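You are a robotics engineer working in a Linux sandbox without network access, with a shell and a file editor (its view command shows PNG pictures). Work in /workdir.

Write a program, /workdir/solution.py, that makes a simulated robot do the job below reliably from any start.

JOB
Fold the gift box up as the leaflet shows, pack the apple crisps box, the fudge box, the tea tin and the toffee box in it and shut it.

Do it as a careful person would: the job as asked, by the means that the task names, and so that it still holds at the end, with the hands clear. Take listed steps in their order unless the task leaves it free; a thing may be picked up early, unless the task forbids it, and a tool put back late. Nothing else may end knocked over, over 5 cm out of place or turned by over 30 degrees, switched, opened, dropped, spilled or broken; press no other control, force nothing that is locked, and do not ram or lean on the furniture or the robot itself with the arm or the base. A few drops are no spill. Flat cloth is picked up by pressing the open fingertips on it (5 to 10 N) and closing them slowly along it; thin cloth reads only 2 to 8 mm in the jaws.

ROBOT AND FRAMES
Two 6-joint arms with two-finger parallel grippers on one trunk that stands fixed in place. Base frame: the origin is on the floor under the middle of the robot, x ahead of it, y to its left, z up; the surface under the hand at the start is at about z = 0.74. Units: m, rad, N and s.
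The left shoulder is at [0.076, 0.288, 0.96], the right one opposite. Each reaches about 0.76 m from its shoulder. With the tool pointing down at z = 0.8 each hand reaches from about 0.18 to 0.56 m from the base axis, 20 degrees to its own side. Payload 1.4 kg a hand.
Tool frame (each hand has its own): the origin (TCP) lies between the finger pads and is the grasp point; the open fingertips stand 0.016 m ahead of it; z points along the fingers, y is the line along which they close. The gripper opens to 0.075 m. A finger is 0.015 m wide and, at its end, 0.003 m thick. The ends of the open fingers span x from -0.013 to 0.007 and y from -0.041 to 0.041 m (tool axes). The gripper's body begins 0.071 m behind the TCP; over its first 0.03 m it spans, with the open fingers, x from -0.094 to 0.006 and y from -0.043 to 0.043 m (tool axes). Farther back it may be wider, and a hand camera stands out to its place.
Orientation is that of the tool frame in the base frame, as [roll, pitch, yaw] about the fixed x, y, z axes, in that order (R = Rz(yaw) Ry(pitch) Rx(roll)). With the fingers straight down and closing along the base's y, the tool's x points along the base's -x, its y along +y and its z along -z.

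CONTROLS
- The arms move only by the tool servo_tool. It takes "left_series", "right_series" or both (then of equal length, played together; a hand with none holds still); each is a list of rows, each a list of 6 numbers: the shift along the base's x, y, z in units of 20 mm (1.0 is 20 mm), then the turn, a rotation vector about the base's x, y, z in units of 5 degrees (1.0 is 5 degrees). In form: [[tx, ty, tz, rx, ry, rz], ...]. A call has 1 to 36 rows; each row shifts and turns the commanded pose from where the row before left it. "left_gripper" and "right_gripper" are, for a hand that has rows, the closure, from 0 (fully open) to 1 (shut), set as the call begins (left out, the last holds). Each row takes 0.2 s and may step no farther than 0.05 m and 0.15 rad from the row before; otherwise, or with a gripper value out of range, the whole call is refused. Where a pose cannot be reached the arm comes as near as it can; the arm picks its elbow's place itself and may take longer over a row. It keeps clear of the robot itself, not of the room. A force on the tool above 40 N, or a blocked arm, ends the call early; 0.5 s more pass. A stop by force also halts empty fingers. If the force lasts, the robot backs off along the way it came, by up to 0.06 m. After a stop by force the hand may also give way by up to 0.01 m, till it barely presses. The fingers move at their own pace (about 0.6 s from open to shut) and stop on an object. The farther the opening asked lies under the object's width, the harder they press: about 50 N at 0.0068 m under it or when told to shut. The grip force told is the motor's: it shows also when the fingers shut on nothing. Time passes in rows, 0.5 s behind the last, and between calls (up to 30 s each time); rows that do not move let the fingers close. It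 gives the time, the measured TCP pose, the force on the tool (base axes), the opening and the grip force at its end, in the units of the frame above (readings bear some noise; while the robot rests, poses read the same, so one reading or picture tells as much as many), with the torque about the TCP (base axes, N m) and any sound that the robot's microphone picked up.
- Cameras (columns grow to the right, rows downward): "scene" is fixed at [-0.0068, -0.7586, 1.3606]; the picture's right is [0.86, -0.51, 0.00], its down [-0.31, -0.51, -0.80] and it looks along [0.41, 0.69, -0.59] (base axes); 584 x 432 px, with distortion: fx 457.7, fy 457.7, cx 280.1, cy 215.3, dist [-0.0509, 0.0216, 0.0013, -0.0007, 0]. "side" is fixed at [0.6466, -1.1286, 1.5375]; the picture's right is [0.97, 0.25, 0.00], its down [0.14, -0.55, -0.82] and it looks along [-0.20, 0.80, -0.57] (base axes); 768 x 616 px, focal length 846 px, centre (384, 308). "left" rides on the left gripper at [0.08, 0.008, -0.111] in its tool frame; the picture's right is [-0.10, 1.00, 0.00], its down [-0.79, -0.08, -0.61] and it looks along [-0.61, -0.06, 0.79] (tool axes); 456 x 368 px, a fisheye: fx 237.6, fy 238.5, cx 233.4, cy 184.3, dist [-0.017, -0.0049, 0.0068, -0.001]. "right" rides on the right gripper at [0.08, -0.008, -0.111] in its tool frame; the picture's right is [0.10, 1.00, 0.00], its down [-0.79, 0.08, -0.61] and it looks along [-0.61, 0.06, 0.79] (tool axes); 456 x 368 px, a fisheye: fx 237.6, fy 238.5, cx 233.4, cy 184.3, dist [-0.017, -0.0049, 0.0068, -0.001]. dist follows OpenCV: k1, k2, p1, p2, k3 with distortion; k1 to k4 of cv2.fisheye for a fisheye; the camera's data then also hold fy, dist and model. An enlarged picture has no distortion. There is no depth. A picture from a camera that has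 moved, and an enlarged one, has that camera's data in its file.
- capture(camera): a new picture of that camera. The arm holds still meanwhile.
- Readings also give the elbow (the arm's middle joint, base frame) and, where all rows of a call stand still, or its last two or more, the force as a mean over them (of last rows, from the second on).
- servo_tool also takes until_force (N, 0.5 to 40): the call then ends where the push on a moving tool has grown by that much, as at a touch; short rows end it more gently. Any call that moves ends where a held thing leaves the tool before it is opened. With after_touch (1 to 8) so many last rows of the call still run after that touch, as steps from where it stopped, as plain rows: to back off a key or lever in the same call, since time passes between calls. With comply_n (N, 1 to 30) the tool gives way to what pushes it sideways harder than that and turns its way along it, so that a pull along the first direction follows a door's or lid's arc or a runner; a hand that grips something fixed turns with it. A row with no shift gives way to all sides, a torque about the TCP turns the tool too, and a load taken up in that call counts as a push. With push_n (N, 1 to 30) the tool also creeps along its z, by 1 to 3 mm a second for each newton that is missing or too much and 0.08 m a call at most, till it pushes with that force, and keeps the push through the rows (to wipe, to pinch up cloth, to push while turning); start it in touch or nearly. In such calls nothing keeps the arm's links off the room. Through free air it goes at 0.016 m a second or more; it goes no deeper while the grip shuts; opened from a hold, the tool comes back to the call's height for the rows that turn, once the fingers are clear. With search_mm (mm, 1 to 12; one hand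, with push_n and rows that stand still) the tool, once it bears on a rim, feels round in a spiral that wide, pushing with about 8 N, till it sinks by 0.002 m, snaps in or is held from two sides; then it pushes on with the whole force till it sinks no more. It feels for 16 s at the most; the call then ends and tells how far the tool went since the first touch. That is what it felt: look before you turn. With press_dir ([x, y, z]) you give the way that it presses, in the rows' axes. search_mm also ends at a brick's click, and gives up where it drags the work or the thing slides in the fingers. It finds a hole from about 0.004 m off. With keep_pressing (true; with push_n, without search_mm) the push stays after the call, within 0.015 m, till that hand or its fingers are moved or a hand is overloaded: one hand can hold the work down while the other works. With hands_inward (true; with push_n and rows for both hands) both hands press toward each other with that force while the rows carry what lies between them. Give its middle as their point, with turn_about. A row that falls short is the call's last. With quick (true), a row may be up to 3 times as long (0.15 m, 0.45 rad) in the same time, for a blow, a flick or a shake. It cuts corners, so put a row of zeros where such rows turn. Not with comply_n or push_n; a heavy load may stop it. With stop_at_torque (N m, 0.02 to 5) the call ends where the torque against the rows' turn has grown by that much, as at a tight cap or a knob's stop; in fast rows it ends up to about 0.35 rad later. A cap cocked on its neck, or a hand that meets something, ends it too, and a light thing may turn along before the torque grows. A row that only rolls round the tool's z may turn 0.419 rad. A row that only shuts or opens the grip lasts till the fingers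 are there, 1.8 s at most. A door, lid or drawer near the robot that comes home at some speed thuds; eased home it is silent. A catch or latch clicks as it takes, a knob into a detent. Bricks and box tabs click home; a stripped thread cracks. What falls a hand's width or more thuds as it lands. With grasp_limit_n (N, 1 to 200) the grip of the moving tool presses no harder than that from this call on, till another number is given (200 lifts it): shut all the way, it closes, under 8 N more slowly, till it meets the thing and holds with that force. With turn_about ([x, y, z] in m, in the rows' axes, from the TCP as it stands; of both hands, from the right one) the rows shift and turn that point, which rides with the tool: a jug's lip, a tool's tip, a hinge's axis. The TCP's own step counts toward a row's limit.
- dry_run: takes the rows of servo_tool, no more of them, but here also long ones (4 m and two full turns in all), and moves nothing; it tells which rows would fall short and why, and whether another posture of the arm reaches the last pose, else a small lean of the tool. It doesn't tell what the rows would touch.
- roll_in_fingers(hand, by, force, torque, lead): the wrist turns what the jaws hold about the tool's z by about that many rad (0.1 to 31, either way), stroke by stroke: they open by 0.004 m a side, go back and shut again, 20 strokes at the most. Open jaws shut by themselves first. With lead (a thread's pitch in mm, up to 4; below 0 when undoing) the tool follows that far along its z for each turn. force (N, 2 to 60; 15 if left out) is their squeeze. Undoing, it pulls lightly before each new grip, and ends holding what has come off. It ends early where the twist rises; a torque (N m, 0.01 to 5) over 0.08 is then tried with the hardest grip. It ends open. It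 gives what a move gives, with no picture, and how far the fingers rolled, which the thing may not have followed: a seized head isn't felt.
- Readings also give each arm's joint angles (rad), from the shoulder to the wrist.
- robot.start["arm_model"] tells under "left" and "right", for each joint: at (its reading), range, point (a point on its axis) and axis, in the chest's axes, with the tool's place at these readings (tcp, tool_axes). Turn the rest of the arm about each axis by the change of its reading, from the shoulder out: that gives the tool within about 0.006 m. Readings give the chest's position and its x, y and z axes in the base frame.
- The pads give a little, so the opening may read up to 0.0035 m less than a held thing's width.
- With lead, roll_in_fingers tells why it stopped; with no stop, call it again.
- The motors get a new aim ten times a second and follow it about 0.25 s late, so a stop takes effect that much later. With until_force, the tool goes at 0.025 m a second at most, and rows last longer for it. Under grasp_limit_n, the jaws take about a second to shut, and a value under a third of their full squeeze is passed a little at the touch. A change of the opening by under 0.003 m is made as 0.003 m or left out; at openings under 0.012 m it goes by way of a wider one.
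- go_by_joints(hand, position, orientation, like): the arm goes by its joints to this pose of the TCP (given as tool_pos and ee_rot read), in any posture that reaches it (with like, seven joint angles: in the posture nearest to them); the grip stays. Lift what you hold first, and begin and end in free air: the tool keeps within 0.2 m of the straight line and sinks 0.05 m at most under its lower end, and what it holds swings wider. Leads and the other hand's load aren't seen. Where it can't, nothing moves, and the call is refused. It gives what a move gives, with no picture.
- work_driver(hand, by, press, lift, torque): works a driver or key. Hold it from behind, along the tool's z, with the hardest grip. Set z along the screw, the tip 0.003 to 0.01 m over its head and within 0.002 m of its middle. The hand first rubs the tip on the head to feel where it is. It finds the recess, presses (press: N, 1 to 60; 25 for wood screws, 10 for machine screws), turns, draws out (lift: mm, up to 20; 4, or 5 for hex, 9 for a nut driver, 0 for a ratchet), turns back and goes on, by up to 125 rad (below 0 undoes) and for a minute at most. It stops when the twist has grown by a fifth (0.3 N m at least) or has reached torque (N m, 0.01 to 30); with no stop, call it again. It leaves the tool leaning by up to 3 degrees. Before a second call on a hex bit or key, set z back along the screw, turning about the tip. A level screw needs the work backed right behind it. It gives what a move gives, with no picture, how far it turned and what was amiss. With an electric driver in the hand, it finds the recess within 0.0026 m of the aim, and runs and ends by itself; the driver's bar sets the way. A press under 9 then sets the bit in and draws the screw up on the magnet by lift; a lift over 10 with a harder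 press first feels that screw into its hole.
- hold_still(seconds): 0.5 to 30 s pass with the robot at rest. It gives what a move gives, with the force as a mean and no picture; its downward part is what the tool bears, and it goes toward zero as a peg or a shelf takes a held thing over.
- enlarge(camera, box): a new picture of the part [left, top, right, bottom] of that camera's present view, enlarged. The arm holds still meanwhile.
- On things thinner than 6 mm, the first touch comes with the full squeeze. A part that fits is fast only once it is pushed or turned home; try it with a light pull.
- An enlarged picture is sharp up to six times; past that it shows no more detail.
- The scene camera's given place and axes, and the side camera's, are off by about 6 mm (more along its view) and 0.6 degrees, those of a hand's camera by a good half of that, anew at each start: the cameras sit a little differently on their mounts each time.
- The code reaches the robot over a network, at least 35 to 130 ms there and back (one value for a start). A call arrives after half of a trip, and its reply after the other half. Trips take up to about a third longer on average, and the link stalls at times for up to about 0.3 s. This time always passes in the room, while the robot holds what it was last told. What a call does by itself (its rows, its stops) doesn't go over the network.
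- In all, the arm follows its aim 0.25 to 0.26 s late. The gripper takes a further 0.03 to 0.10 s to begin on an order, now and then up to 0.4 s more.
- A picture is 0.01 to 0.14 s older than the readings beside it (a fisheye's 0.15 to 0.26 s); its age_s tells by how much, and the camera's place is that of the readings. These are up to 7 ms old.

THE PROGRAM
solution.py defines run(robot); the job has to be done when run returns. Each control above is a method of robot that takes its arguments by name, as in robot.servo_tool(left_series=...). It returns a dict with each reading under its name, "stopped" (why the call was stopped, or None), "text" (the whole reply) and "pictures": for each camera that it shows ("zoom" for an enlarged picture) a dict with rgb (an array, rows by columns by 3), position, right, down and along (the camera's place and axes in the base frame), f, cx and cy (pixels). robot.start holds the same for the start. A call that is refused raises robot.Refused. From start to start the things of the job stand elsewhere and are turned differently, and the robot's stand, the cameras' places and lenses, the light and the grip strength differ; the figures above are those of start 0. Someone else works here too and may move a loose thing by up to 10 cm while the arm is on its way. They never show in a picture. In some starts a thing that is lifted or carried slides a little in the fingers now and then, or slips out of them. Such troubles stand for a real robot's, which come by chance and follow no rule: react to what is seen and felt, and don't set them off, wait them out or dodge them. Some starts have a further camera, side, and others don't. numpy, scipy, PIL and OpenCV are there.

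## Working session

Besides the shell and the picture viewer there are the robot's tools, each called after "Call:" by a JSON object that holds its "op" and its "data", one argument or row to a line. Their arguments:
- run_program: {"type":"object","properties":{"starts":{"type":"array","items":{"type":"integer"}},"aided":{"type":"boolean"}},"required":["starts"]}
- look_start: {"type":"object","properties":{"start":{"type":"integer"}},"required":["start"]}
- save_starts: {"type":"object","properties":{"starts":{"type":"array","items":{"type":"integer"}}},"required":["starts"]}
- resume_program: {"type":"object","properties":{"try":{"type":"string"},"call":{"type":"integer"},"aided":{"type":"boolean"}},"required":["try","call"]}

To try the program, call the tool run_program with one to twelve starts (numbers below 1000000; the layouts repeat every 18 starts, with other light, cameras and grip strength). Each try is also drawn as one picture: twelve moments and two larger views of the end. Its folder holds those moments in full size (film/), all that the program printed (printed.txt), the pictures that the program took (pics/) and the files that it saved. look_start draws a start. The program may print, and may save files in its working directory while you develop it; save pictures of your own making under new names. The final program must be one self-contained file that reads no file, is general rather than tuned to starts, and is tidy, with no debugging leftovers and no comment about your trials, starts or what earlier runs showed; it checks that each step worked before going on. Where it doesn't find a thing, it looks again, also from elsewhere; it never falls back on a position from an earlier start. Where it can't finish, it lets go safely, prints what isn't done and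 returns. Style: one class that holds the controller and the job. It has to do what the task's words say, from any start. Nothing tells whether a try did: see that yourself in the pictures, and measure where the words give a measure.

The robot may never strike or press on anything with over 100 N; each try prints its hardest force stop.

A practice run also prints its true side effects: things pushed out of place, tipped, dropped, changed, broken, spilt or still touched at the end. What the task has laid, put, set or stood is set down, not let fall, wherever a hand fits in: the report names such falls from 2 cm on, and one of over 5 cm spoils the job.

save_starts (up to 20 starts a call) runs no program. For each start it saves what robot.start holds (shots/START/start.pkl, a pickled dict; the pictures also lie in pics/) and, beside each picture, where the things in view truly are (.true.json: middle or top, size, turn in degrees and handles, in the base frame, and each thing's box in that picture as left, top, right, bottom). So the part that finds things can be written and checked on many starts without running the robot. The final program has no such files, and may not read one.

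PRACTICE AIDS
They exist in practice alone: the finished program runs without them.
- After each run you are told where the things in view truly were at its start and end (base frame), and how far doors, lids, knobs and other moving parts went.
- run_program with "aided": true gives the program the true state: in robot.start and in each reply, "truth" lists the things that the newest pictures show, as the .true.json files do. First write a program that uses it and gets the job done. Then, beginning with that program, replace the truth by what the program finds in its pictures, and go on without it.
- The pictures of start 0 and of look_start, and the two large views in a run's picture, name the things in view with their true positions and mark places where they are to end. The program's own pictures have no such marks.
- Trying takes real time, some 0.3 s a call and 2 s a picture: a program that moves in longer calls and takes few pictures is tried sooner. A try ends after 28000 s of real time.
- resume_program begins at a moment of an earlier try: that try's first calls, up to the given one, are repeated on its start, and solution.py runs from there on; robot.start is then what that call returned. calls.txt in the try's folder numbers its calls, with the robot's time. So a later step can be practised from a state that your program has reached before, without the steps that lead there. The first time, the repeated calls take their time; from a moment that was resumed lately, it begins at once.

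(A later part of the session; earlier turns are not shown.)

Call:
{"op": "run_program", "data": {
  "starts": [2,17,11,15],
  "aided": true
}}

```text
start 2: the program ran to its end; ended at 1131 s after 672 calls; force stops 0; side effects: none; picture: runs/100_start2/film.png
truly, at the start (base frame, m): gift box middle [0.318, -0.043, 0.741], turned -59.0 degrees; apple crisps box middle [0.395, 0.31, 0.755], turned 5.0 degrees; gift box inside top [0.322, -0.041, 0.743], turned -59.0 degrees; fudge box middle [0.599, 0.378, 0.753], turned 95.0 degrees; tea tin middle [0.624, -0.303, 0.756], turned -35.0 degrees; toffee box middle [0.53, -0.193, 0.752], turned 110.0 degrees; gift box left lid wing middle [0.418, 0.151, 0.741], turned to 0.0 degrees (shut 90.0, open 0.0); gift box left back ear middle [0.332, 0.113, 0.741], turned to 0.0 degrees (shut 90.0, open 0.0); gift box left wall top middle [0.231, 0.103, 0.741], turned to 0.0 degrees (shut 90.0, open 0.0); gift box left inner wall middle [0.214, 0.132, 0.741], turned to 0.0 degrees (shut 90.0, open 0.0); gift box left outer wall middle [0.249, 0.073, 0.741], turned to 0.0 degrees (shut 90.0, open 0.0); gift box lid middle [0.477, 0.051, 0.741], turned to -0.0 degrees (shut 90.0, open 0.0); gift box back wall middle [0.398, 0.005, 0.741], turned to -0.0 degrees (shut 90.0, open 0.0); gift box tuck flap middle [0.552, 0.096, 0.741], turned to -0.0 degrees (shut 90.0, open 0.0); gift box left front ear middle [0.174, 0.019, 0.741], turned to -0.0 degrees (shut 90.0, open 0.0); gift box right front ear middle [0.305, -0.2, 0.741], turned to -0.0 degrees (shut 90.0, open 0.0)
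truly, at the end (base frame, m): gift box middle [0.445, -0.001, 0.741], turned -91.0 degrees; apple crisps box middle [0.482, 0.044, 0.758], turned -90.0 degrees; gift box inside top [0.449, -0.001, 0.743], turned -91.0 degrees; fudge box middle [0.482, -0.034, 0.756], turned -91.0 degrees; tea tin middle [0.426, -0.044, 0.759], turned 90.0 degrees; toffee box middle [0.428, 0.033, 0.755], turned 87.0 degrees; gift box right wall top middle [0.442, -0.101, 0.804], turned to 91.2 degrees (shut 90.0, open 0.0); gift box right front ear middle [0.408, -0.1, 0.772], turned to 89.5 degrees (shut 90.0, open 0.0); gift box left wall top middle [0.447, 0.099, 0.804], turned to 93.6 degrees (shut 90.0, open 0.0); gift box left front ear middle [0.412, 0.1, 0.772], turned to 89.5 degrees (shut 90.0, open 0.0); gift box right outer wall middle [0.442, -0.104, 0.773], turned to 89.6 degrees (shut 90.0, open 0.0); gift box right inner wall middle [0.442, -0.097, 0.773], turned to 88.2 degrees (shut 90.0, open 0.0); gift box right lid wing middle [0.443, -0.093, 0.779], turned to 89.0 degrees (shut 90.0, open 0.0); gift box left outer wall middle [0.447, 0.103, 0.773], turned to 89.6 degrees (shut 90.0, open 0.0); gift box left inner wall middle [0.447, 0.096, 0.773], turned to 85.7 degrees (shut 90.0, open 0.0); gift box left lid wing middle [0.447, 0.092, 0.779], turned to 89.0 degrees (shut 90.0, open 0.0)
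truly, parts that move: gift box left lid wing turns from 90 (shut) to 0 (open) degrees: 0 at the start, -4.8 to 94.7 on the way, 89 at the end; gift box left back ear turns from 90 (shut) to 0 (open) degrees: 0 at the start, 0 to 172 on the way, 89.6 at the end; gift box left wall top turns from 90 (shut) to 0 (open) degrees: 0 at the start, 0 to 108.5 on the way, 93.6 at the end; gift box left inner wall turns from 90 (shut) to 0 (open) degrees: 0 at the start, -1.6 to 110.6 on the way, 85.7 at the end; gift box left outer wall turns from 90 (shut) to 0 (open) degrees: 0 at the start, 0 to 90.2 on the way, 89.6 at the end; gift box lid turns from 90 (shut) to 0 (open) degrees: -0 at the start, -4.8 to 91 on the way, 91 at the end; gift box back wall turns from 90 (shut) to 0 (open) degrees: -0 at the start, -0.1 to 92.2 on the way, 91.2 at the end; gift box tuck flap turns from 90 (shut) to 0 (open) degrees: -0 at the start, -5.3 to 118.1 on the way, 88.6 at the end
2 0 -0.5 tilt 0 gaps 75.1 74.8
  [584] sight toffee box misfit 0.017 [ 302. -444.   55.] true [0.306, -0.438, 0.752] 55.0 0 gaps 75.1 74.8
  [587] sight toffee box misfit 0.014 [ 302. -443.   55.] true [0.306, -0.438, 0.752] 55.0 0 gaps 75.1 74.8
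  [594] sight toffee box misfit 0.017 [ 301. -442.   55.] true [0.305, -0.438, 0.752] 55.0 0 gaps 75.1 39.7
  [602] set down: bw=89 fw=90 lbe=90 lfe=90 liw=99 low=90 lwt=80 rfe=90 riw=88 | err -2 0 -0.5 tilt 0 gaps 75.1 39.7
    down r tip [-19.5  35.8  15.4] F [0.9 1.9 0.3] gap 39.7
  [607] fit r n 189 420 -12 -3.0 moved -2 -1 0.8  | err -2.4 1.0 -0.3 bw=90 fw=89 rbe=90 rfe=90 riw=88 row=90 rwt=91
  seen toffee box 0.4253559
  [610] packed: bw=90 fw=89 rbe=90 rfe=90 riw=88 row=90 rwt=91 | err -2 1 -0.3 tilt 0 gaps 75.1 74.8
== pack_items  call 611  t=1028
  [615] fit l n 631 419 -15 -4.2 moved -2 -2 -1.2 lid=-1(0) | err -0.7 3.4 0.9 lbe=90 liw=99 low=90 lwt=80 row=90 rwt=91
  [624] fit r n 543 421 -9 -2.9 moved 2 6 1.3 lid=-0(0) | err -3.0 -2.8 -1.4 bw=90 lbe=90 lfe=90 liw=99 low=90 lwt=80
  [631] wings: lfe=90 liw=100 llw=95 low=90 lwt=80 rfe=90 riw=88 rlw=93 row=90 rwt=91 | err 3 -5 -1.3 tilt 0 gaps 2.0 2.0
  [637] fit r n 243 436 -4 -0.3 moved 1 -4 -0.3 lid=51(0) | err 2.5 -0.8 -1.0 bw=91 fw=90 lbe=90 lfe=90 lid=50 liw=100 llw=95 low=90 lwt=80 tf=-5
  [640] lid held: fw=90 lbe=90 lfe=90 lid=50 liw=100 llw=94 low=90 lwt=80 rlw=88 tf=-5 | err 3 -1 -1.0 tilt 0 gaps 2.0 64.1
  [645] fit l n 266 438 -6 -1.5 moved 2 -2 -1.3 lid=50(0) | err 1.6 0.7 0.2 lbe=90 lfe=90 lid=49 liw=100 llw=88 low=90 lwt=80 rlw=88 rwt=91
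  [648] propped: fw=90 lbe=90 lfe=90 lid=49 liw=99 llw=90 low=90 lwt=80 rlw=88 | err 4 -2 -2.0 tilt 0 gaps 0.0 64.1
    at l tip [-38.5  87.4  61.7] F [-0.6  1.1 11.9] gap 0.0
  !! call 654 servo_tool stopped in row 2 (right hand): the held thing left the tool; the commanded pose is now the measured one []
  [656] flap: lbe=90 lfe=90 lid=49 liw=86 llw=89 low=90 lwt=94 rlw=88 rwt=91 tf=117 | err 5 -2 -2.0 tilt 0 gaps 0.0 36.5
  [660] carried: fw=90 lid=76 llw=89 lwt=94 rfe=90 riw=88 rlw=89 row=90 rwt=91 tf=108 | err 7 -1 -1.0 tilt 0 gaps 0.0 38.6
  [665] shut: lbe=90 lfe=90 lid=91 liw=86 llw=89 low=90 lwt=94 rfe=90 rlw=89 rwt=91 | err 7 -1 -1.0 tilt 0 gaps 0.0 59.7
    realign left [ 0.  1. -6.] True
    realign right [-5. -1. -4.] True
  [671] fit r n 442 441 -3 -1.4 moved 5 1 -1.1 lid=88(0) | err 1.7 -2.0 0.1 bw=91 fw=89 lid=91 rbe=90 rfe=90 riw=88 rlw=89 row=90 rwt=91 tf=89
== shut_lid  call 672  t=1131

start 17: the program ran to its end; ended at 992 s after 687 calls; force stops 0; side effects: gift box right front ear is still touched; gift box right back ear is still touched; picture: runs/100_start17/film.png
truly, at the start (base frame, m): gift box middle [0.305, 0.053, 0.741], turned -94.0 degrees; apple crisps box middle [0.312, 0.455, 0.755], turned -164.0 degrees; gift box inside top [0.309, 0.053, 0.743], turned -94.0 degrees; fudge box middle [0.474, 0.261, 0.753], turned -81.0 degrees; tea tin middle [0.39, -0.176, 0.756], turned 65.0 degrees; toffee box middle [0.351, -0.291, 0.752], turned 168.0 degrees; gift box right outer wall middle [0.295, -0.081, 0.741], turned to 0.0 degrees (shut 90.0, open 0.0); gift box right wall top middle [0.292, -0.116, 0.741], turned to 0.0 degrees (shut 90.0, open 0.0); gift box left outer wall middle [0.314, 0.188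, 0.741], turned to 0.0 degrees (shut 90.0, open 0.0); gift box left back ear middle [0.405, 0.174, 0.741], turned to 0.0 degrees (shut 90.0, open 0.0); gift box left wall top middle [0.317, 0.223, 0.741], turned to 0.0 degrees (shut 90.0, open 0.0); gift box right back ear middle [0.387, -0.08, 0.741], turned to 0.0 degrees (shut 90.0, open 0.0); gift box right inner wall middle [0.29, -0.15, 0.741], turned to 0.0 degrees (shut 90.0, open 0.0); gift box left inner wall middle [0.319, 0.257, 0.741], turned to 0.0 degrees (shut 90.0, open 0.0); gift box right front ear middle [0.204, -0.067, 0.741], turned to -0.0 degrees (shut 90.0, open 0.0); gift box left front ear middle [0.222, 0.187, 0.741], turned to -0.0 degrees (shut 90.0, open 0.0)
truly, at the end (base frame, m): gift box middle [0.404, 0.001, 0.741], turned -89.0 degrees; apple crisps box middle [0.312, 0.455, 0.755], turned -164.0 degrees; gift box inside top [0.408, 0.001, 0.743], turned -89.0 degrees; fudge box middle [0.422, 0.44, 0.753], turned 123.0 degrees; tea tin middle [0.402, -0.476, 0.756], turned 54.0 degrees; toffee box middle [0.298, -0.442, 0.752], turned -126.0 degrees; gift box right outer wall middle [0.406, -0.127, 0.762], turned to 39.4 degrees (shut 90.0, open 0.0); gift box right front ear middle [0.372, -0.101, 0.771], turned to 87.4 degrees (shut 90.0, open 0.0); gift box right back ear middle [0.439, -0.1, 0.771], turned to 87.8 degrees (shut 90.0, open 0.0); gift box right wall top middle [0.406, -0.152, 0.785], turned to 42.1 degrees (shut 90.0, open 0.0); gift box right inner wall middle [0.406, -0.157, 0.819], turned to 0.3 degrees (shut 90.0, open 0.0); gift box right lid wing middle [0.466, -0.114, 0.865], turned to -1.3 degrees (shut 90.0, open 0.0); gift box front wall middle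 [0.344, 0.0, 0.773], turned to 91.2 degrees (shut 90.0, open 0.0); gift box back wall middle [0.465, 0.001, 0.773], turned to 91.4 degrees (shut 90.0, open 0.0); gift box left lid wing middle [0.464, 0.117, 0.865], turned to -1.5 degrees (shut 90.0, open 0.0); gift box left wall top middle [0.403, 0.143, 0.795], turned to 34.5 degrees (shut 90.0, open 0.0)
truly, parts that move: gift box right outer wall turns from 90 (shut) to 0 (open) degrees: 0 at the start, 0 to 86.5 on the way, 39.4 at the end; gift box right wall top turns from 90 (shut) to 0 (open) degrees: 0 at the start, 0 to 112.2 on the way, 42.1 at the end; gift box left outer wall turns from 90 (shut) to 0 (open) degrees: 0 at the start, 0 to 90.4 on the way, 89 at the end; gift box left back ear turns from 90 (shut) to 0 (open) degrees: 0 at the start, 0 to 172 on the way, 89.5 at the end; gift box left wall top turns from 90 (shut) to 0 (open) degrees: 0 at the start, 0 to 108.7 on the way, 34.5 at the end; gift box right back ear turns from 90 (shut) to 0 (open) degrees: 0 at the start, 0 to 172 on the way, 87.8 at the end; gift box right inner wall turns from 90 (shut) to 0 (open) degrees: 0 at the start, -1.6 to 6.8 on the way, 0.3 at the end; gift box left inner wall turns from 90 (shut) to 0 (open) degrees: 0 at the start, -1.5 to 120.6 on the way, 70.8 at the end
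=90 liw=108 low=90 lwt=70 rbe=88 rfe=88 row=40 rwt=42 | err -2 1 -1.3 tilt 0 gaps 11.2 2.2
    at l tip [-42.5 101.9  68.2] F [-1.   2.3 18. ] gap 11.2
  [662] squeezed: lbe=90 lfe=90 liw=116 low=90 lwt=64 rbe=88 rfe=87 row=39 rwt=42 | err -3 3 -0.3 tilt 0 gaps 8.7 2.2
    at l tip [ 19.5 102.1  23.7] F [-1.1  2.   0.8] gap 8.7
  [665] pressed 9: lbe=90 lfe=90 liw=110 low=90 lwt=70 rbe=88 rfe=88 row=39 rwt=42 | err -3 3 -0.3 tilt 0 gaps 9.2 2.2
    at l tip [-42.3 103.3  69.1] F [-2.2  1.3 14.3] gap 9.2
  [667] pressed 14: lbe=90 lfe=90 liw=110 low=90 lwt=70 rbe=88 rfe=88 row=39 rwt=42 | err -3 3 -0.3 tilt 0 gaps 9.0 2.2
    at l tip [-41.7 104.2  68.8] F [-0.8 -0.9 18.9] gap 9.0
  [669] pressed 19: lbe=90 lfe=90 liw=110 low=90 lwt=70 rbe=88 rfe=88 row=39 rwt=42 | err -3 3 -0.3 tilt 0 gaps 9.0 2.2
    at l tip [-42.  104.4  68.3] F [ 0.2 -0.3 22.7] gap 9.0
  [671] pressed 22: lbe=90 lfe=90 liw=110 low=90 lwt=70 rbe=88 rfe=88 row=39 rwt=42 | err -3 3 -0.3 tilt 0 gaps 9.0 2.2
    at l tip [-42.5 104.3  68.2] F [-0.5 -0.3 23.7] gap 9.0
  [673] pressed 18: lbe=90 lfe=90 liw=109 low=90 lwt=70 rbe=88 rfe=87 row=39 rwt=42 | err -3 3 -0.3 tilt 0 gaps 13.0 2.2
    at l tip [-42.5 103.1  67.9] F [-3.2  1.1 20.8] gap 13.0
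  [675] pressed 18: lbe=90 lfe=90 liw=110 low=90 lwt=69 rbe=88 rfe=87 row=39 rwt=42 | err -3 3 -0.3 tilt 0 gaps 9.7 2.2
    at l tip [-42.3 104.1  68.3] F [-1.7  0.4 24.6] gap 9.7
  [677] pressed 22: lbe=90 lfe=90 liw=110 low=90 lwt=70 rbe=88 rfe=87 row=39 rwt=42 | err -3 3 -0.3 tilt 0 gaps 9.2 2.2
    at l tip [-42.7 103.9  68.1] F [-2.   2.2 26.4] gap 9.2
  [679] pressed 20: lbe=90 lfe=90 liw=109 low=90 lwt=70 rbe=88 rfe=87 row=39 rwt=42 | err -3 3 -0.3 tilt 0 gaps 13.0 2.2
    at l tip [-42.4 103.   67.8] F [-3.1 -1.2 22.9] gap 13.0
  [682] latched 0: lbe=90 lfe=90 liw=102 low=89 lwt=63 rbe=88 rfe=87 row=39 rwt=42 | err -3 3 -0.3 tilt 0 gaps 30.3 2.2
  [686] fit l n 266 407 1 1.0 moved 0 -0 -0.5  | err -2.9 1.3 0.2 bw=91 fw=91 lwt=34 rbe=88 rfe=87 row=39 rwt=42
Traceback (most recent call last):
  File "solution.py", line 1689, in go
    getattr(s, name)(*args)
    ~~~~~~~~~~~~~~~~^^^^^^^
  File "solution.py", line 1333, in roll_sides
    self.close_side(first)
    ~~~~~~~~~~~~~~~^^^^^^^
  File "solution.py", line 1312, in close_side
    raise RuntimeError('the tabs of a side wall did not click')
RuntimeError: the tabs of a side wall did not click

  [687] failed: bw=91 fw=91 lwt=34 rbe=88 rfe=87 row=39 rwt=42 | err -3 1 0.2 tilt 0 gaps 75.0 2.2

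start 11: the program ran to its end; ended at 1019 s after 691 calls; force stops 0; side effects: gift box right front ear is still touched; gift box right back ear is still touched; picture: runs/100_start11/film.png
truly, at the start (base frame, m): gift box middle [0.311, -0.088, 0.741], turned -97.0 degrees; apple crisps box middle [0.386, 0.217, 0.755], turned -125.0 degrees; gift box inside top [0.315, -0.088, 0.743], turned -97.0 degrees; fudge box middle [0.515, 0.294, 0.753], turned -150.0 degrees; tea tin middle [0.402, -0.431, 0.756], turned -115.0 degrees; toffee box middle [0.519, -0.364, 0.752], turned -163.0 degrees; gift box left wall top middle [0.332, 0.081, 0.741], turned to 0.0 degrees (shut 90.0, open 0.0); gift box left inner wall middle [0.336, 0.115, 0.741], turned to 0.0 degrees (shut 90.0, open 0.0); gift box left outer wall middle [0.327, 0.046, 0.741], turned to 0.0 degrees (shut 90.0, open 0.0); gift box right outer wall middle [0.294, -0.222, 0.741], turned to 0.0 degrees (shut 90.0, open 0.0); gift box right wall top middle [0.289, -0.256, 0.741], turned to 0.0 degrees (shut 90.0, open 0.0); gift box right back ear middle [0.386, -0.226, 0.741], turned to 0.0 degrees (shut 90.0, open 0.0); gift box right inner wall middle [0.285, -0.29, 0.741], turned to 0.0 degrees (shut 90.0, open 0.0); gift box left front ear middle [0.235, 0.05, 0.741], turned to -0.0 degrees (shut 90.0, open 0.0); gift box left back ear middle [0.417, 0.027, 0.741], turned to 0.0 degrees (shut 90.0, open 0.0); gift box right front ear middle [0.204, -0.203, 0.741], turned to -0.0 degrees (shut 90.0, open 0.0)
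truly, at the end (base frame, m): gift box middle [0.42, 0.008, 0.741], turned -89.0 degrees; apple crisps box middle [0.312, 0.447, 0.755], turned 126.0 degrees; gift box inside top [0.424, 0.008, 0.743], turned -89.0 degrees; fudge box middle [0.421, 0.443, 0.753], turned 126.0 degrees; tea tin middle [0.402, -0.431, 0.756], turned -115.0 degrees; toffee box middle [0.308, -0.469, 0.752], turned -125.0 degrees; gift box right front ear middle [0.389, -0.093, 0.771], turned to 88.8 degrees (shut 90.0, open 0.0); gift box right outer wall middle [0.422, -0.12, 0.762], turned to 41.0 degrees (shut 90.0, open 0.0); gift box right back ear middle [0.455, -0.092, 0.771], turned to 88.9 degrees (shut 90.0, open 0.0); gift box right wall top middle [0.423, -0.144, 0.786], turned to 36.0 degrees (shut 90.0, open 0.0); gift box right inner wall middle [0.423, -0.152, 0.82], turned to 0.4 degrees (shut 90.0, open 0.0); gift box right lid wing middle [0.483, -0.107, 0.865], turned to -1.3 degrees (shut 90.0, open 0.0); gift box front wall middle [0.359, 0.006, 0.773], turned to 91.4 degrees (shut 90.0, open 0.0); gift box back wall middle [0.481, 0.009, 0.773], turned to 91.4 degrees (shut 90.0, open 0.0); gift box left lid wing middle [0.478, 0.124, 0.865], turned to -1.5 degrees (shut 90.0, open 0.0); gift box left wall top middle [0.417, 0.15, 0.795], turned to 39.2 degrees (shut 90.0, open 0.0)
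truly, parts that move: gift box left wall top turns from 90 (shut) to 0 (open) degrees: 0 at the start, 0 to 101 on the way, 39.2 at the end; gift box left inner wall turns from 90 (shut) to 0 (open) degrees: 0 at the start, -1.2 to 119 on the way, 69.2 at the end; gift box left outer wall turns from 90 (shut) to 0 (open) degrees: 0 at the start, 0 to 90.4 on the way, 89 at the end; gift box right outer wall turns from 90 (shut) to 0 (open) degrees: 0 at the start, 0 to 86.5 on the way, 41 at the end; gift box right wall top turns from 90 (shut) to 0 (open) degrees: 0 at the start, 0 to 92.5 on the way, 36 at the end; gift box right back ear turns from 90 (shut) to 0 (open) degrees: 0 at the start, 0 to 172 on the way, 88.9 at the end; gift box right inner wall turns from 90 (shut) to 0 (open) degrees: 0 at the start, -1.2 to 13.5 on the way, 0.4 at the end; gift box left front ear turns from 90 (shut) to 0 (open) degrees: -0 at the start, -77.7 to 172 on the way, 89.5 at the end
107 low=90 lwt=70 rbe=89 rfe=89 row=41 rwt=36 | err -2 -1 -0.2 tilt 0 gaps 11.5 2.2
    at l tip [-41.9  98.2  66.8] F [-1.8 -0.6 18.2] gap 11.5
  [666] squeezed: lbe=90 lfe=90 liw=113 low=90 lwt=67 rbe=89 rfe=89 row=41 rwt=36 | err -3 1 -0.2 tilt 0 gaps 8.9 2.2
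    at l tip [ 20.9 100.5  24.5] F [-0.7  1.1  2.2] gap 8.9
  [669] pressed 9: lbe=90 lfe=90 liw=111 low=90 lwt=70 rbe=89 rfe=89 row=41 rwt=36 | err -3 1 -0.2 tilt 0 gaps 8.5 2.2
    at l tip [-41.2 100.7  68.2] F [-1.   1.6 14.9] gap 8.5
  [671] pressed 14: lbe=90 lfe=90 liw=111 low=90 lwt=69 rbe=89 rfe=89 row=41 rwt=36 | err -3 1 -0.2 tilt 0 gaps 8.5 2.2
    at l tip [-41.9 100.7  67.7] F [ 0.   0.2 16.2] gap 8.5
  [673] pressed 19: lbe=90 lfe=90 liw=111 low=90 lwt=69 rbe=89 rfe=89 row=41 rwt=36 | err -3 1 -0.2 tilt 0 gaps 8.5 2.2
    at l tip [-42.1 100.6  66.8] F [-1.2  0.9 21.6] gap 8.5
  [675] pressed 22: lbe=90 lfe=90 liw=111 low=90 lwt=69 rbe=89 rfe=89 row=41 rwt=36 | err -3 1 -0.2 tilt 0 gaps 8.5 2.2
    at l tip [-42.6 100.4  66.4] F [-1.5  1.  22.9] gap 8.5
  [677] pressed 18: lbe=90 lfe=90 liw=107 low=90 lwt=70 rbe=89 rfe=89 row=41 rwt=36 | err -3 1 -0.2 tilt 0 gaps 12.6 2.2
    at l tip [-42.9  99.3  65.8] F [-1.2  0.2 18.6] gap 12.6
  [679] pressed 18: lbe=90 lfe=90 liw=107 low=90 lwt=70 rbe=89 rfe=89 row=41 rwt=36 | err -3 1 -0.2 tilt 0 gaps 11.5 2.2
    at l tip [-42.2 100.   66.8] F [-3.4  2.8 20.8] gap 11.5
  [681] pressed 22: lbe=90 lfe=90 liw=108 low=90 lwt=70 rbe=89 rfe=89 row=41 rwt=36 | err -3 1 -0.2 tilt 0 gaps 11.1 2.2
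    at l tip [-42.  100.3  66.5] F [-3.2  1.3 23.2] gap 11.1
  [683] pressed 20: lbe=90 lfe=90 liw=107 low=90 lwt=70 rbe=89 rfe=89 row=41 rwt=36 | err -3 1 -0.2 tilt 0 gaps 14.1 2.2
    at l tip [-44.1  99.8  65. ] F [-1.4 -1.8 19.7] gap 14.1
  [686] latched 0: lbe=90 lfe=90 liw=100 low=89 lwt=65 rbe=89 rfe=89 row=41 rwt=36 | err -3 1 -0.2 tilt 0 gaps 30.3 2.2
  [690] fit l n 279 411 6 1.5 moved -0 1 0.2  | err -1.8 -1.3 -0.4 bw=91 fw=91 lwt=39 rbe=89 rfe=89 row=41 rwt=36
Traceback (most recent call last):
  File "solution.py", line 1689, in go
    getattr(s, name)(*args)
    ~~~~~~~~~~~~~~~~^^^^^^^
  File "solution.py", line 1333, in roll_sides
    self.close_side(first)
    ~~~~~~~~~~~~~~~^^^^^^^
  File "solution.py", line 1312, in close_side
    raise RuntimeError('the tabs of a side wall did not click')
RuntimeError: the tabs of a side wall did not click

  [691] failed: bw=91 fw=91 lwt=39 rbe=89 rfe=89 row=41 rwt=36 | err -2 -1 -0.4 tilt 0 gaps 75.1 2.2

start 15: the program ran to its end; ended at 1142 s after 689 calls; force stops 0; side effects: none; picture: runs/100_start15/film.png
truly, at the start (base frame, m): gift box middle [0.427, 0.019, 0.741], turned -99.0 degrees; apple crisps box middle [0.644, 0.348, 0.755], turned -29.0 degrees; gift box inside top [0.431, 0.019, 0.743], turned -99.0 degrees; fudge box middle [0.605, 0.253, 0.753], turned -41.0 degrees; tea tin middle [0.444, -0.318, 0.756], turned 88.0 degrees; toffee box middle [0.575, -0.278, 0.752], turned 3.0 degrees; gift box right front ear middle [0.317, -0.092, 0.741], turned to -0.0 degrees (shut 90.0, open 0.0); gift box front wall middle [0.336, 0.034, 0.741], turned to 0.0 degrees (shut 90.0, open 0.0); gift box right outer wall middle [0.407, -0.114, 0.741], turned to 0.0 degrees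 (shut 90.0, open 0.0); gift box right wall top middle [0.401, -0.148, 0.741], turned to 0.0 degrees (shut 90.0, open 0.0); gift box right inner wall middle [0.396, -0.182, 0.741], turned to 0.0 degrees (shut 90.0, open 0.0); gift box right back ear middle [0.498, -0.121, 0.741], turned to 0.0 degrees (shut 90.0, open 0.0); gift box left front ear middle [0.357, 0.16, 0.741], turned to -0.0 degrees (shut 90.0, open 0.0); gift box back wall middle [0.519, 0.005, 0.741], turned to -0.0 degrees (shut 90.0, open 0.0); gift box left outer wall middle [0.448, 0.153, 0.741], turned to 0.0 degrees (shut 90.0, open 0.0); gift box left inner wall middle [0.459, 0.221, 0.741], turned to 0.0 degrees (shut 90.0, open 0.0)
truly, at the end (base frame, m): gift box middle [0.444, 0.005, 0.741], turned -88.0 degrees; apple crisps box middle [0.479, 0.05, 0.758], turned -87.0 degrees; gift box inside top [0.448, 0.006, 0.743], turned -88.0 degrees; fudge box middle [0.483, -0.028, 0.756], turned 93.0 degrees; tea tin middle [0.428, -0.037, 0.759], turned 90.0 degrees; toffee box middle [0.426, 0.039, 0.755], turned -90.0 degrees; gift box right wall top middle [0.447, -0.095, 0.804], turned to 91.5 degrees (shut 90.0, open 0.0); gift box right front ear middle [0.413, -0.096, 0.772], turned to 89.5 degrees (shut 90.0, open 0.0); gift box left wall top middle [0.441, 0.106, 0.804], turned to 94.3 degrees (shut 90.0, open 0.0); gift box left front ear middle [0.407, 0.104, 0.772], turned to 89.5 degrees (shut 90.0, open 0.0); gift box right outer wall middle [0.447, -0.098, 0.773], turned to 89.6 degrees (shut 90.0, open 0.0); gift box left outer wall middle [0.441, 0.109, 0.773], turned to 89.6 degrees (shut 90.0, open 0.0); gift box right inner wall middle [0.447, -0.091, 0.773], turned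 to 87.8 degrees (shut 90.0, open 0.0); gift box right lid wing middle [0.447, -0.087, 0.779], turned to 89.0 degrees (shut 90.0, open 0.0); gift box left inner wall middle [0.442, 0.102, 0.773], turned to 85.0 degrees (shut 90.0, open 0.0); gift box left lid wing middle [0.442, 0.098, 0.779], turned to 89.0 degrees (shut 90.0, open 0.0)
truly, parts that move: gift box right front ear turns from 90 (shut) to 0 (open) degrees: -0 at the start, -77.9 to 172 on the way, 89.5 at the end; gift box front wall turns from 90 (shut) to 0 (open) degrees: 0 at the start, 0 to 161.1 on the way, 89.2 at the end; gift box right outer wall turns from 90 (shut) to 0 (open) degrees: 0 at the start, 0 to 90.4 on the way, 89.6 at the end; gift box right wall top turns from 90 (shut) to 0 (open) degrees: 0 at the start, 0 to 107.2 on the way, 91.5 at the end; gift box right inner wall turns from 90 (shut) to 0 (open) degrees: 0 at the start, -1.7 to 109.8 on the way, 87.8 at the end; gift box right back ear turns from 90 (shut) to 0 (open) degrees: 0 at the start, 0 to 172 on the way, 89.6 at the end; gift box left front ear turns from 90 (shut) to 0 (open) degrees: -0 at the start, -77.9 to 172 on the way, 89.5 at the end; gift box back wall turns from 90 (shut) to 0 (open) degrees: -0 at the start, -0.3 to 92.2 on the way, 91.2 at the end
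125.0 0 gaps 75.0 74.7
  [603] sight toffee box misfit 0.049 [ 473. -470.   55.] true [0.474, -0.462, 0.752] -125.0 0 gaps 75.0 74.7
  [611] sight toffee box misfit 0.019 [ 472. -471.   55.] true [0.474, -0.461, 0.752] -125.0 0 gaps 75.0 39.6
  [619] set down: bw=90 fw=89 lbe=90 lfe=90 liw=99 low=90 lwt=80 rfe=90 riw=88 | err -0 1 0.0 tilt 0 gaps 75.0 39.6
    down r tip [-19.5  37.1  15.8] F [-1.  -0.8  2. ] gap 39.6
  [624] fit r n 234 413 -7 0.6 moved -3 -0 0.7  | err -0.2 1.9 -0.7 bw=90 fw=89 rbe=90 rfe=90 riw=88 row=90 rwt=92
  seen toffee box 0.5301038
  [627] packed: bw=90 fw=89 rbe=90 rfe=90 riw=88 row=90 rwt=92 | err -0 2 -0.7 tilt 0 gaps 75.0 74.7
== pack_items  call 628  t=1042
  [632] fit l n 607 411 -9 -0.6 moved -2 -2 -1.2 lid=-1(0) | err 1.8 4.0 0.5 lbe=90 liw=99 low=90 lwt=80 row=90 rwt=92
  [640] fit r n 473 417 -5 0.3 moved 6 4 0.9 lid=2(0) | err -4.5 -0.3 -0.4 bw=90 lbe=90 lfe=90 liw=99 low=90 lwt=80
  [647] wings: lfe=90 liw=99 llw=94 low=90 lwt=80 rfe=90 riw=88 rlw=94 row=90 rwt=92 | err 3 -2 -0.1 tilt 0 gaps 2.1 2.1
  [653] fit r n 280 434 -3 0.0 moved -1 -3 0.0 lid=52(0) | err 3.4 1.4 -0.1 bw=91 fw=89 lbe=90 lfe=90 lid=50 liw=99 llw=94 low=90 lwt=80 tf=-7
  [656] lid held: fw=89 lbe=90 lfe=90 lid=50 liw=99 llw=94 low=90 lwt=80 rlw=88 tf=-7 | err 3 1 -0.1 tilt 0 gaps 2.1 63.9
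  [661] fit l n 297 438 -4 -0.1 moved 4 -1 -0.2 lid=50(0) | err -0.5 0.9 0.0 lbe=90 lfe=90 lid=48 liw=99 llw=88 low=90 lwt=80 rlw=88 rwt=92
  [664] propped: fw=89 lbe=90 lfe=90 lid=48 liw=99 llw=89 low=90 lwt=80 rlw=88 | err 3 0 -0.1 tilt 0 gaps 0.0 63.9
    at l tip [-40.3  87.9  62.6] F [-0.8  1.1 13. ] gap 0.0
  !! call 668 servo_tool stopped in row 3 (right hand): the held thing left the tool; the commanded pose is now the measured one []
  !! call 671 servo_tool stopped in row 2 (right hand): the held thing left the tool; the commanded pose is now the measured one []
  [673] flap: lbe=90 lfe=90 lid=50 liw=86 llw=88 low=90 lwt=95 rlw=88 rwt=92 tf=116 | err 7 1 0.9 tilt 0 gaps 0.0 37.8
  [677] carried: fw=90 lid=75 llw=89 lwt=94 rfe=90 riw=88 rlw=89 row=90 rwt=92 tf=103 | err 11 3 1.9 tilt 0 gaps 0.0 36.9
  [682] shut: fw=89 lbe=90 lfe=90 lid=91 liw=85 llw=89 low=90 lwt=94 rfe=90 rwt=92 | err 9 2 1.9 tilt 0 gaps 0.0 60.3
    realign left [-3.  1. -4.] True
    realign right [-4. -1. -2.] True
  [688] fit r n 380 442 -1 1.3 moved 8 2 1.3 lid=88(0) | err 1.8 0.2 0.6 bw=91 fw=89 lid=91 rbe=90 rfe=90 riw=88 rlw=89 row=90 rwt=92 tf=89
== shut_lid  call 689  t=1142
```

```bash
cd /workdir && cat src/p6_sides.py && ls runs/100_start17 runs/100_start11 | head -80
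```

```text
    # ---------------------------------------------------------------- the side walls

    def abreast(self, hand, point, lean, finger=0, force=(0, 0), moment=0, u=-22, back=-20):
        """A loaded pose at the hand's own side of the box. Point and force are given as (outward, up)."""
        side = SIDE[hand]
        return self.press(hand, [u, point[0] * side, point[1]], tilt(0, back, lean * side),
                          [0, force[0] * side, force[1]], (6, finger * side, 0), X * moment * side)

    def follow(self, holder):
        """Let the box's place go with the hand that holds it."""
        tip = self.pose(holder)[0]
        if self.anchor is not None:
            self.box = self.box + np.r_[(tip - self.anchor)[:2], 0]
        self.anchor = tip

    def lift_side(self, hand):
        """While the other hand tips the box, get a finger under the side panel, lift it and pinch it."""
        side, holder = SIDE[hand], OTHER[hand]
        held = self.pose(holder)

        def tipped(angle):
            return self.loaded(holder, self.hinged(held, [0, -105 * side, 0], X * side, angle), -Z * 10,
                               X * side * np.interp(angle, [0, 4, 7], [-0.8, 0, 0.14]))

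        def under(angle, force):
            point = SIDE_CREASE + 130.5 * arc(angle) + 2 * arc(angle - 90) - 20 * arc(36)
            return self.abreast(hand, point, 54, 28, force * arc(angle + 90))

        self.approach(hand, self.abreast(hand, [215, 130], 20), FULL_GAP, height=110)
        self.locate(hand)
        self.anchor = held[0]
        ready = self.abreast(hand, [258, 12], 54, 28)
        self.travel(hand, shifted(ready, Z * 40), gap=56)
        self.play({holder: [tipped(angle) for angle in (2, 4, 6, 7, 7)], hand: [shifted(ready, Z * 20), ready]})
        self.move(hand, [self.abreast(hand, [217, 12], 54, 28)], step=12)
        #D self.peek('under')
        self.play({holder: [tipped(angle) for angle in range(6, -1, -1)],
                   hand: [under(angle, (angle - 12) / 7) for angle in np.linspace(13, 20, 7)]})
        self.move(hand, [under(angle, 1.4) for angle in (24, 28, 32, 36)])
        self.follow(holder)
        #D self.peek('side up')
        self.move(hand, [self.at_ridge(hand, 36, 36, out, finger) for out, finger in ((30, 11), (-1, 4), (-1, 0))],
                  20, step=12)
        return 1.3 < self.grip(hand, 0, squeeze=200) < 5

    def at_ridge(self, hand, outer, inner, out, finger=0, force=(0, 0), moment=0):
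        """The jaws round the inner wall, their tips near the ridge; both walls' slopes are given."""
        point = SIDE_CREASE + WALL_HEIGHT * arc(outer) + out * arc(inner)
        return self.abreast(hand, point, 90 - inner, finger, force, moment)

    def crease_side(self, hand):
        """Kink a side panel at its ridge and raise its outer wall, so that both will give way there later."""
        for _ in range(3):
            if self.lift_side(hand):
                break
            self.move(hand, [self.at_ridge(hand, 36, 36, 100)], 56, step=20)
        else:
            raise RuntimeError('a side panel could not be lifted')
        kink = ((32, 50, 1), (26, 62, 2), (20, 72, 3), (14, 82, 3), (8, 90, 3), (3, 96, 4), (0, 103, 6),
                (0, 113, 8), (0, 113, 8))
        self.move(hand, [self.at_ridge(hand, outer, inner, 1.5, 0, (0, -force), 0.3) for outer, inner, force in kink],
                  step=12)
        #D self.peek('kinked')
        self.move(hand, [self.at_ridge(hand, 3, 101, 2, 0, (0, -2))]
                  + [self.at_ridge(hand, outer, 92, 2, 0, 2.5 * min(1, outer / 25) * arc(outer + 90))
                     for outer in (*range(10, 91, 10), 92, 92)])
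        #D self.peek('raised')
        self.move(hand, [self.at_ridge(hand, outer, inner, 2) for outer, inner in ((80, 95), (65, 100), (50, 100))])
        self.follow(OTHER[hand])
        self.move(hand, [self.at_ridge(hand, 50, 100, out) for out in (2, 85)], 37, step=20)
        self.folds.update({('outer', SIDE[hand]): 42, ('ridge', SIDE[hand]): 47})
        #D self.peek('side free')

    def prepare_sides(self):
        """With the back wall held upright, each hand in turn creases its side panel."""
        holder = self.raise_wall('left', WORKPLACE, press=10)
        for hand in OTHER[holder], holder:
            if hand == holder:
                self.hand_over(OTHER[hand])
                self.swing(OTHER[hand], 93, press=10)
            self.crease_side(hand)

    def clamp_ears(self, hand):
        """Pinch both ears of one side together, while the other hand brings the two walls upright."""
        side, helper = SIDE[hand], OTHER[hand]
        tool = tilt(0, -30)
        point = np.array([2, EAR_CREASE * side, 23])
        self.approach(hand, backed(self.at(point, tool), 120), FULL_GAP, height=135)
        self.locate(hand)
        self.move(hand, [backed(self.at(point, tool), 55)] * 2, 26, step=25)
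        self.settle(hand, self.at(point, tool))
        self.grip(hand, 0, rows=5, squeeze=14)
        self.move(hand, [self.loaded(hand, self.aim(hand), -Z * 5)] * 2)
        #D self.peek('clamped')
        del self.ears[helper]
        self.move(helper, [self.at(self.tip(helper), tilt(0, -36))] * 2, step=20)
        self.grip(helper, 22, rows=1)
        ear = self.at([-26, -EAR_CREASE * side, 37], tilt(0, -34))
        self.move(helper, [ear] * 2, step=12)
        self.grip(helper, 0, squeeze=200)
        self.move(helper, [self.loaded(helper, self.hinged(ear, FRONT_CREASE, Y, angle), -Z * force, Y * moment)
                           for angle, force, moment in [(4, 5, 0.1), (8, 10, 0.25)] + [(10, 15, 0.4)] * 3])
        self.grip(hand, 0, rows=2, squeeze=200)
        self.move(hand, [self.press(hand, self.tip(hand), tool, -Z * 10, moment=X * side * 0.5)] * 2)
        ear = self.hinged(ear, FRONT_CREASE, Y, 9)
        self.move(helper, [ear] * 2, step=20)
        self.move(helper, [ear, ear, shifted(ear, Z * 100)], 22, step=25)
        self.folds.update(front=90, back=90)
        #D self.peek('walls upright')

    def view_side(self, hand, **doubts):
        self.approach(hand, self.abreast(hand, [200, 170], 20), FULL_GAP, height=135)
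        self.locate(hand, **doubts)
        self.anchor = self.pose(OTHER[hand])[0]

    def roll_side(self, hand):
        """Raise the outer wall with one finger while the other rolls the inner wall down into the box.

        Returns whether the fingers got down on both sides of the wall."""
        def raising(outer, radius, lean, gap, force=0, away=(0, 0)):
            point = SIDE_CREASE + radius * arc(outer) + 2 * arc(outer - 90) + away
            return self.abreast(hand, point, lean, gap / 2, force * arc(outer + 90), u=4, back=-25)

        def rolling(inner, radius, lean, force, u=4, back=-25):
            point = [96.2, 64.8] + radius * arc(90 + inner) + 2.5 * arc(inner)
            gap = (104.5 - point[0]) / cos(lean)
            self.move(hand, [self.abreast(hand, point, lean, -gap / 2, (0, -force), u=u, back=back)] * 2, gap)

        low = np.clip(self.folds['outer', SIDE[hand]] - 3, 15, 35)
        self.travel(hand, raising(low, 53, 50, 58, 0, (75, 60)), gap=58)
        self.move(hand, [raising(low, 53, 50, 58, 0, (70, 0))] * 2, step=25)
        self.move(hand, [raising(low, 53, 50, 58, 0.5), raising(45, 53, 50, 58, 1)], step=12)
        #D self.peek('funnel')
        for outer, radius, lean, gap in ((60, 52, 42, 50), (75, 51, 35, 45), (90, 48, 32, 42)):
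            self.move(hand, [raising(outer, radius, lean, gap, outer / 30)] * 2, gap, step=12)
        self.follow(OTHER[hand])
        #D self.peek('outer up')
        for step in ((110, 28, 30, 4), (130, 35, 22, 3.5), (150, 41, 10, 3)):
            rolling(*step)
        self.follow(OTHER[hand])
        if self.tip(hand)[2] > 48:
            return False
        rolling(152, 43, 3, 0, 22, -47)
        self.follow(OTHER[hand])
        #D self.peek('rolled')
        return True

    def latch_side(self, hand):
        """Squeeze the rolled wall shut and press its ridge down with the palm. Returns whether the tabs clicked."""
        side, clicks = SIDE[hand], self.clicks
        point = np.array([24, 99.7 * side, 26])
        palm = point + tilt(0, -47) @ PALM_EDGE

        def astride(lean=0, inward=0):
            return self.at(point - Y * side * inward, tilt(0, -47, lean * side))

        def pressing(force, moment=0):
            return self.press(hand, [*palm[:2], 68.5], tilt(0, -47), [1, 0, -force], PALM_EDGE, -Y * moment)

        self.move(hand, [astride(12 - 1.2 * inward, inward) for inward in (10, 8, 6, 4, 2, 0, 0)], 0, squeeze=7)
        for harder in 0, 4:
            for _ in range(3):
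                self.move(hand, [astride(lean) for lean in (5, 12, 12, 5, 0, 0)], 0, squeeze=25)
                if self.gap(hand) < 10.5:
                    break
            #D self.peek('squeezed'); self.tell('at', hand)
            if self.gap(hand) < 6:
                break
            self.move(hand, [astride(), astride(), pressing(2), pressing(5), pressing(9)], 13)
            # Shut jaws bring the tabs over their slots, but their friction takes up the palm's force
            # unless a moment levers the palm down about the fingertips.
            for force, moment, gap in ((9, 0, 0), (14, 0.5, None), (19, 1, None), (22, 1.2, None), (18, 0.2, 13),
                                       (18, 0.6, 0), (22, 1.2, None), (20, 0.2, 13)):
                if self.clicks == clicks:
                    self.move(hand, [pressing(force + harder, moment)] * 4, gap, squeeze=11 + harder)
                    #D self.peek('pressed %d' % force); self.tell('at', hand, PALM_EDGE)
            if self.clicks > clicks:
                self.move(hand, [pressing(force) for force in (8, 8, 8, 13, 18, 18)], 14)
            self.move(hand, [astride()] * 3)
            if self.clicks > clicks:
                break
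        self.grip(hand, 30, rows=2, squeeze=200)
        #D self.peek('latched %s' % (self.clicks - clicks))
        return self.clicks > clicks

    def close_side(self, hand):
        side = SIDE[hand]
        states = [{('outer', side): outer, ('ridge', side): ridge, ('inner', side): inner}
                  for outer, ridge, inner in ((90, 82, 98), (52, 43, 58), (50, 55, 3))]
        for _ in range(5):
            if self.roll_side(hand) and self.latch_side(hand):
                return self.folds.update(states[0])
            self.move(hand, [shifted(self.aim(hand), [-20, 0, 110])], 44, step=20)
            self.follow(OTHER[hand])
            self.view_side(hand, maybe=states)
        raise RuntimeError('the tabs of a side wall did not click')

    def let_go(self, hand):
        pose = self.at(self.tip(hand), tilt(0, -30))
        self.move(hand, [pose] * 2)
        self.move(hand, [pose, pose, shifted(pose, [-10, 0, 110])], 30, step=25)

    def roll_sides(self):
        """Close one side while the ears of the other are clamped, then hold that wall and close the second."""
        for _ in range(3):
            first = next(iter(self.ears))
            second = OTHER[first]
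            self.clamp_ears(second)
            self.view_side(first, loose=[('outer', SIDE[first])], maybe=[{'back': 44}])
            if self.folds['back'] > 80:
                break
            self.let_go(second)
            self.folds['front'] = 83
            self.raise_wall(first, WORKPLACE, press=10)
        else:
            raise RuntimeError('the front and back walls could not be held upright')
        self.close_side(first)
        tool, point = tilt(0, -30), np.array([-2, 99.7 * SIDE[first], 22])
        self.move(first, [self.at(point + Z * 8, tool)] + [self.at(point, tool)] * 2)
        self.require(6 < self.grip(first, 0, rows=4, squeeze=200) < 13, 'a side wall did not stay rolled')
        self.move(first, [self.press(first, self.tip(first), tool, -Z * 8)] * 2)
        self.let_go(second)
        self.view_side(second, loose=[('outer', SIDE[second])])
        self.close_side(second)
        for hand in second, first:
            self.let_go(hand)
        #D self.peek('tray')
runs/100_start11:
calls.txt
film
film.png
fit_151_left.png
fit_165_left.png
fit_175_left.png
fit_181_right.png
fit_195_right.png
fit_205_right.png
fit_216_left.png
fit_233_left.png
fit_237_left.png
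fit_245_right.png
fit_257_right.png
fit_269_right.png
fit_275_right.png
fit_287_left.png
fit_297_left.png
fit_307_right.png
fit_319_left.png
fit_338_left.png
fit_350_right.png
fit_369_right.png
fit_388_left.png
fit_448_left.png
fit_510_left.png
fit_570_left.png
fit_630_left.png
fit_690_left.png
log.pkl
peek_081.jpg
peek_155.jpg
peek_158.jpg
peek_162.jpg
peek_185.jpg
peek_188.jpg
peek_192.jpg
peek_213.jpg
peek_226.jpg
peek_248.jpg
peek_264.jpg
peek_280.jpg
peek_292.jpg
peek_304.jpg
peek_316.jpg
peek_323.jpg
peek_326.jpg
peek_330.jpg
peek_332.jpg
peek_335.jpg
peek_354.jpg
peek_357.jpg
peek_361.jpg
peek_363.jpg
peek_366.jpg
peek_375.jpg
peek_385.jpg
peek_392.jpg
peek_396.jpg
peek_401.jpg
peek_404.jpg
peek_407.jpg
peek_409.jpg
peek_411.jpg
peek_413.jpg
peek_415.jpg
peek_417.jpg
peek_419.jpg
peek_421.jpg
peek_424.jpg
peek_427.jpg
peek_429.jpg
peek_431.jpg
peek_433.jpg
peek_435.jpg
peek_437.jpg
peek_439.jpg
peek_441.jpg
peek_444.jpg
```

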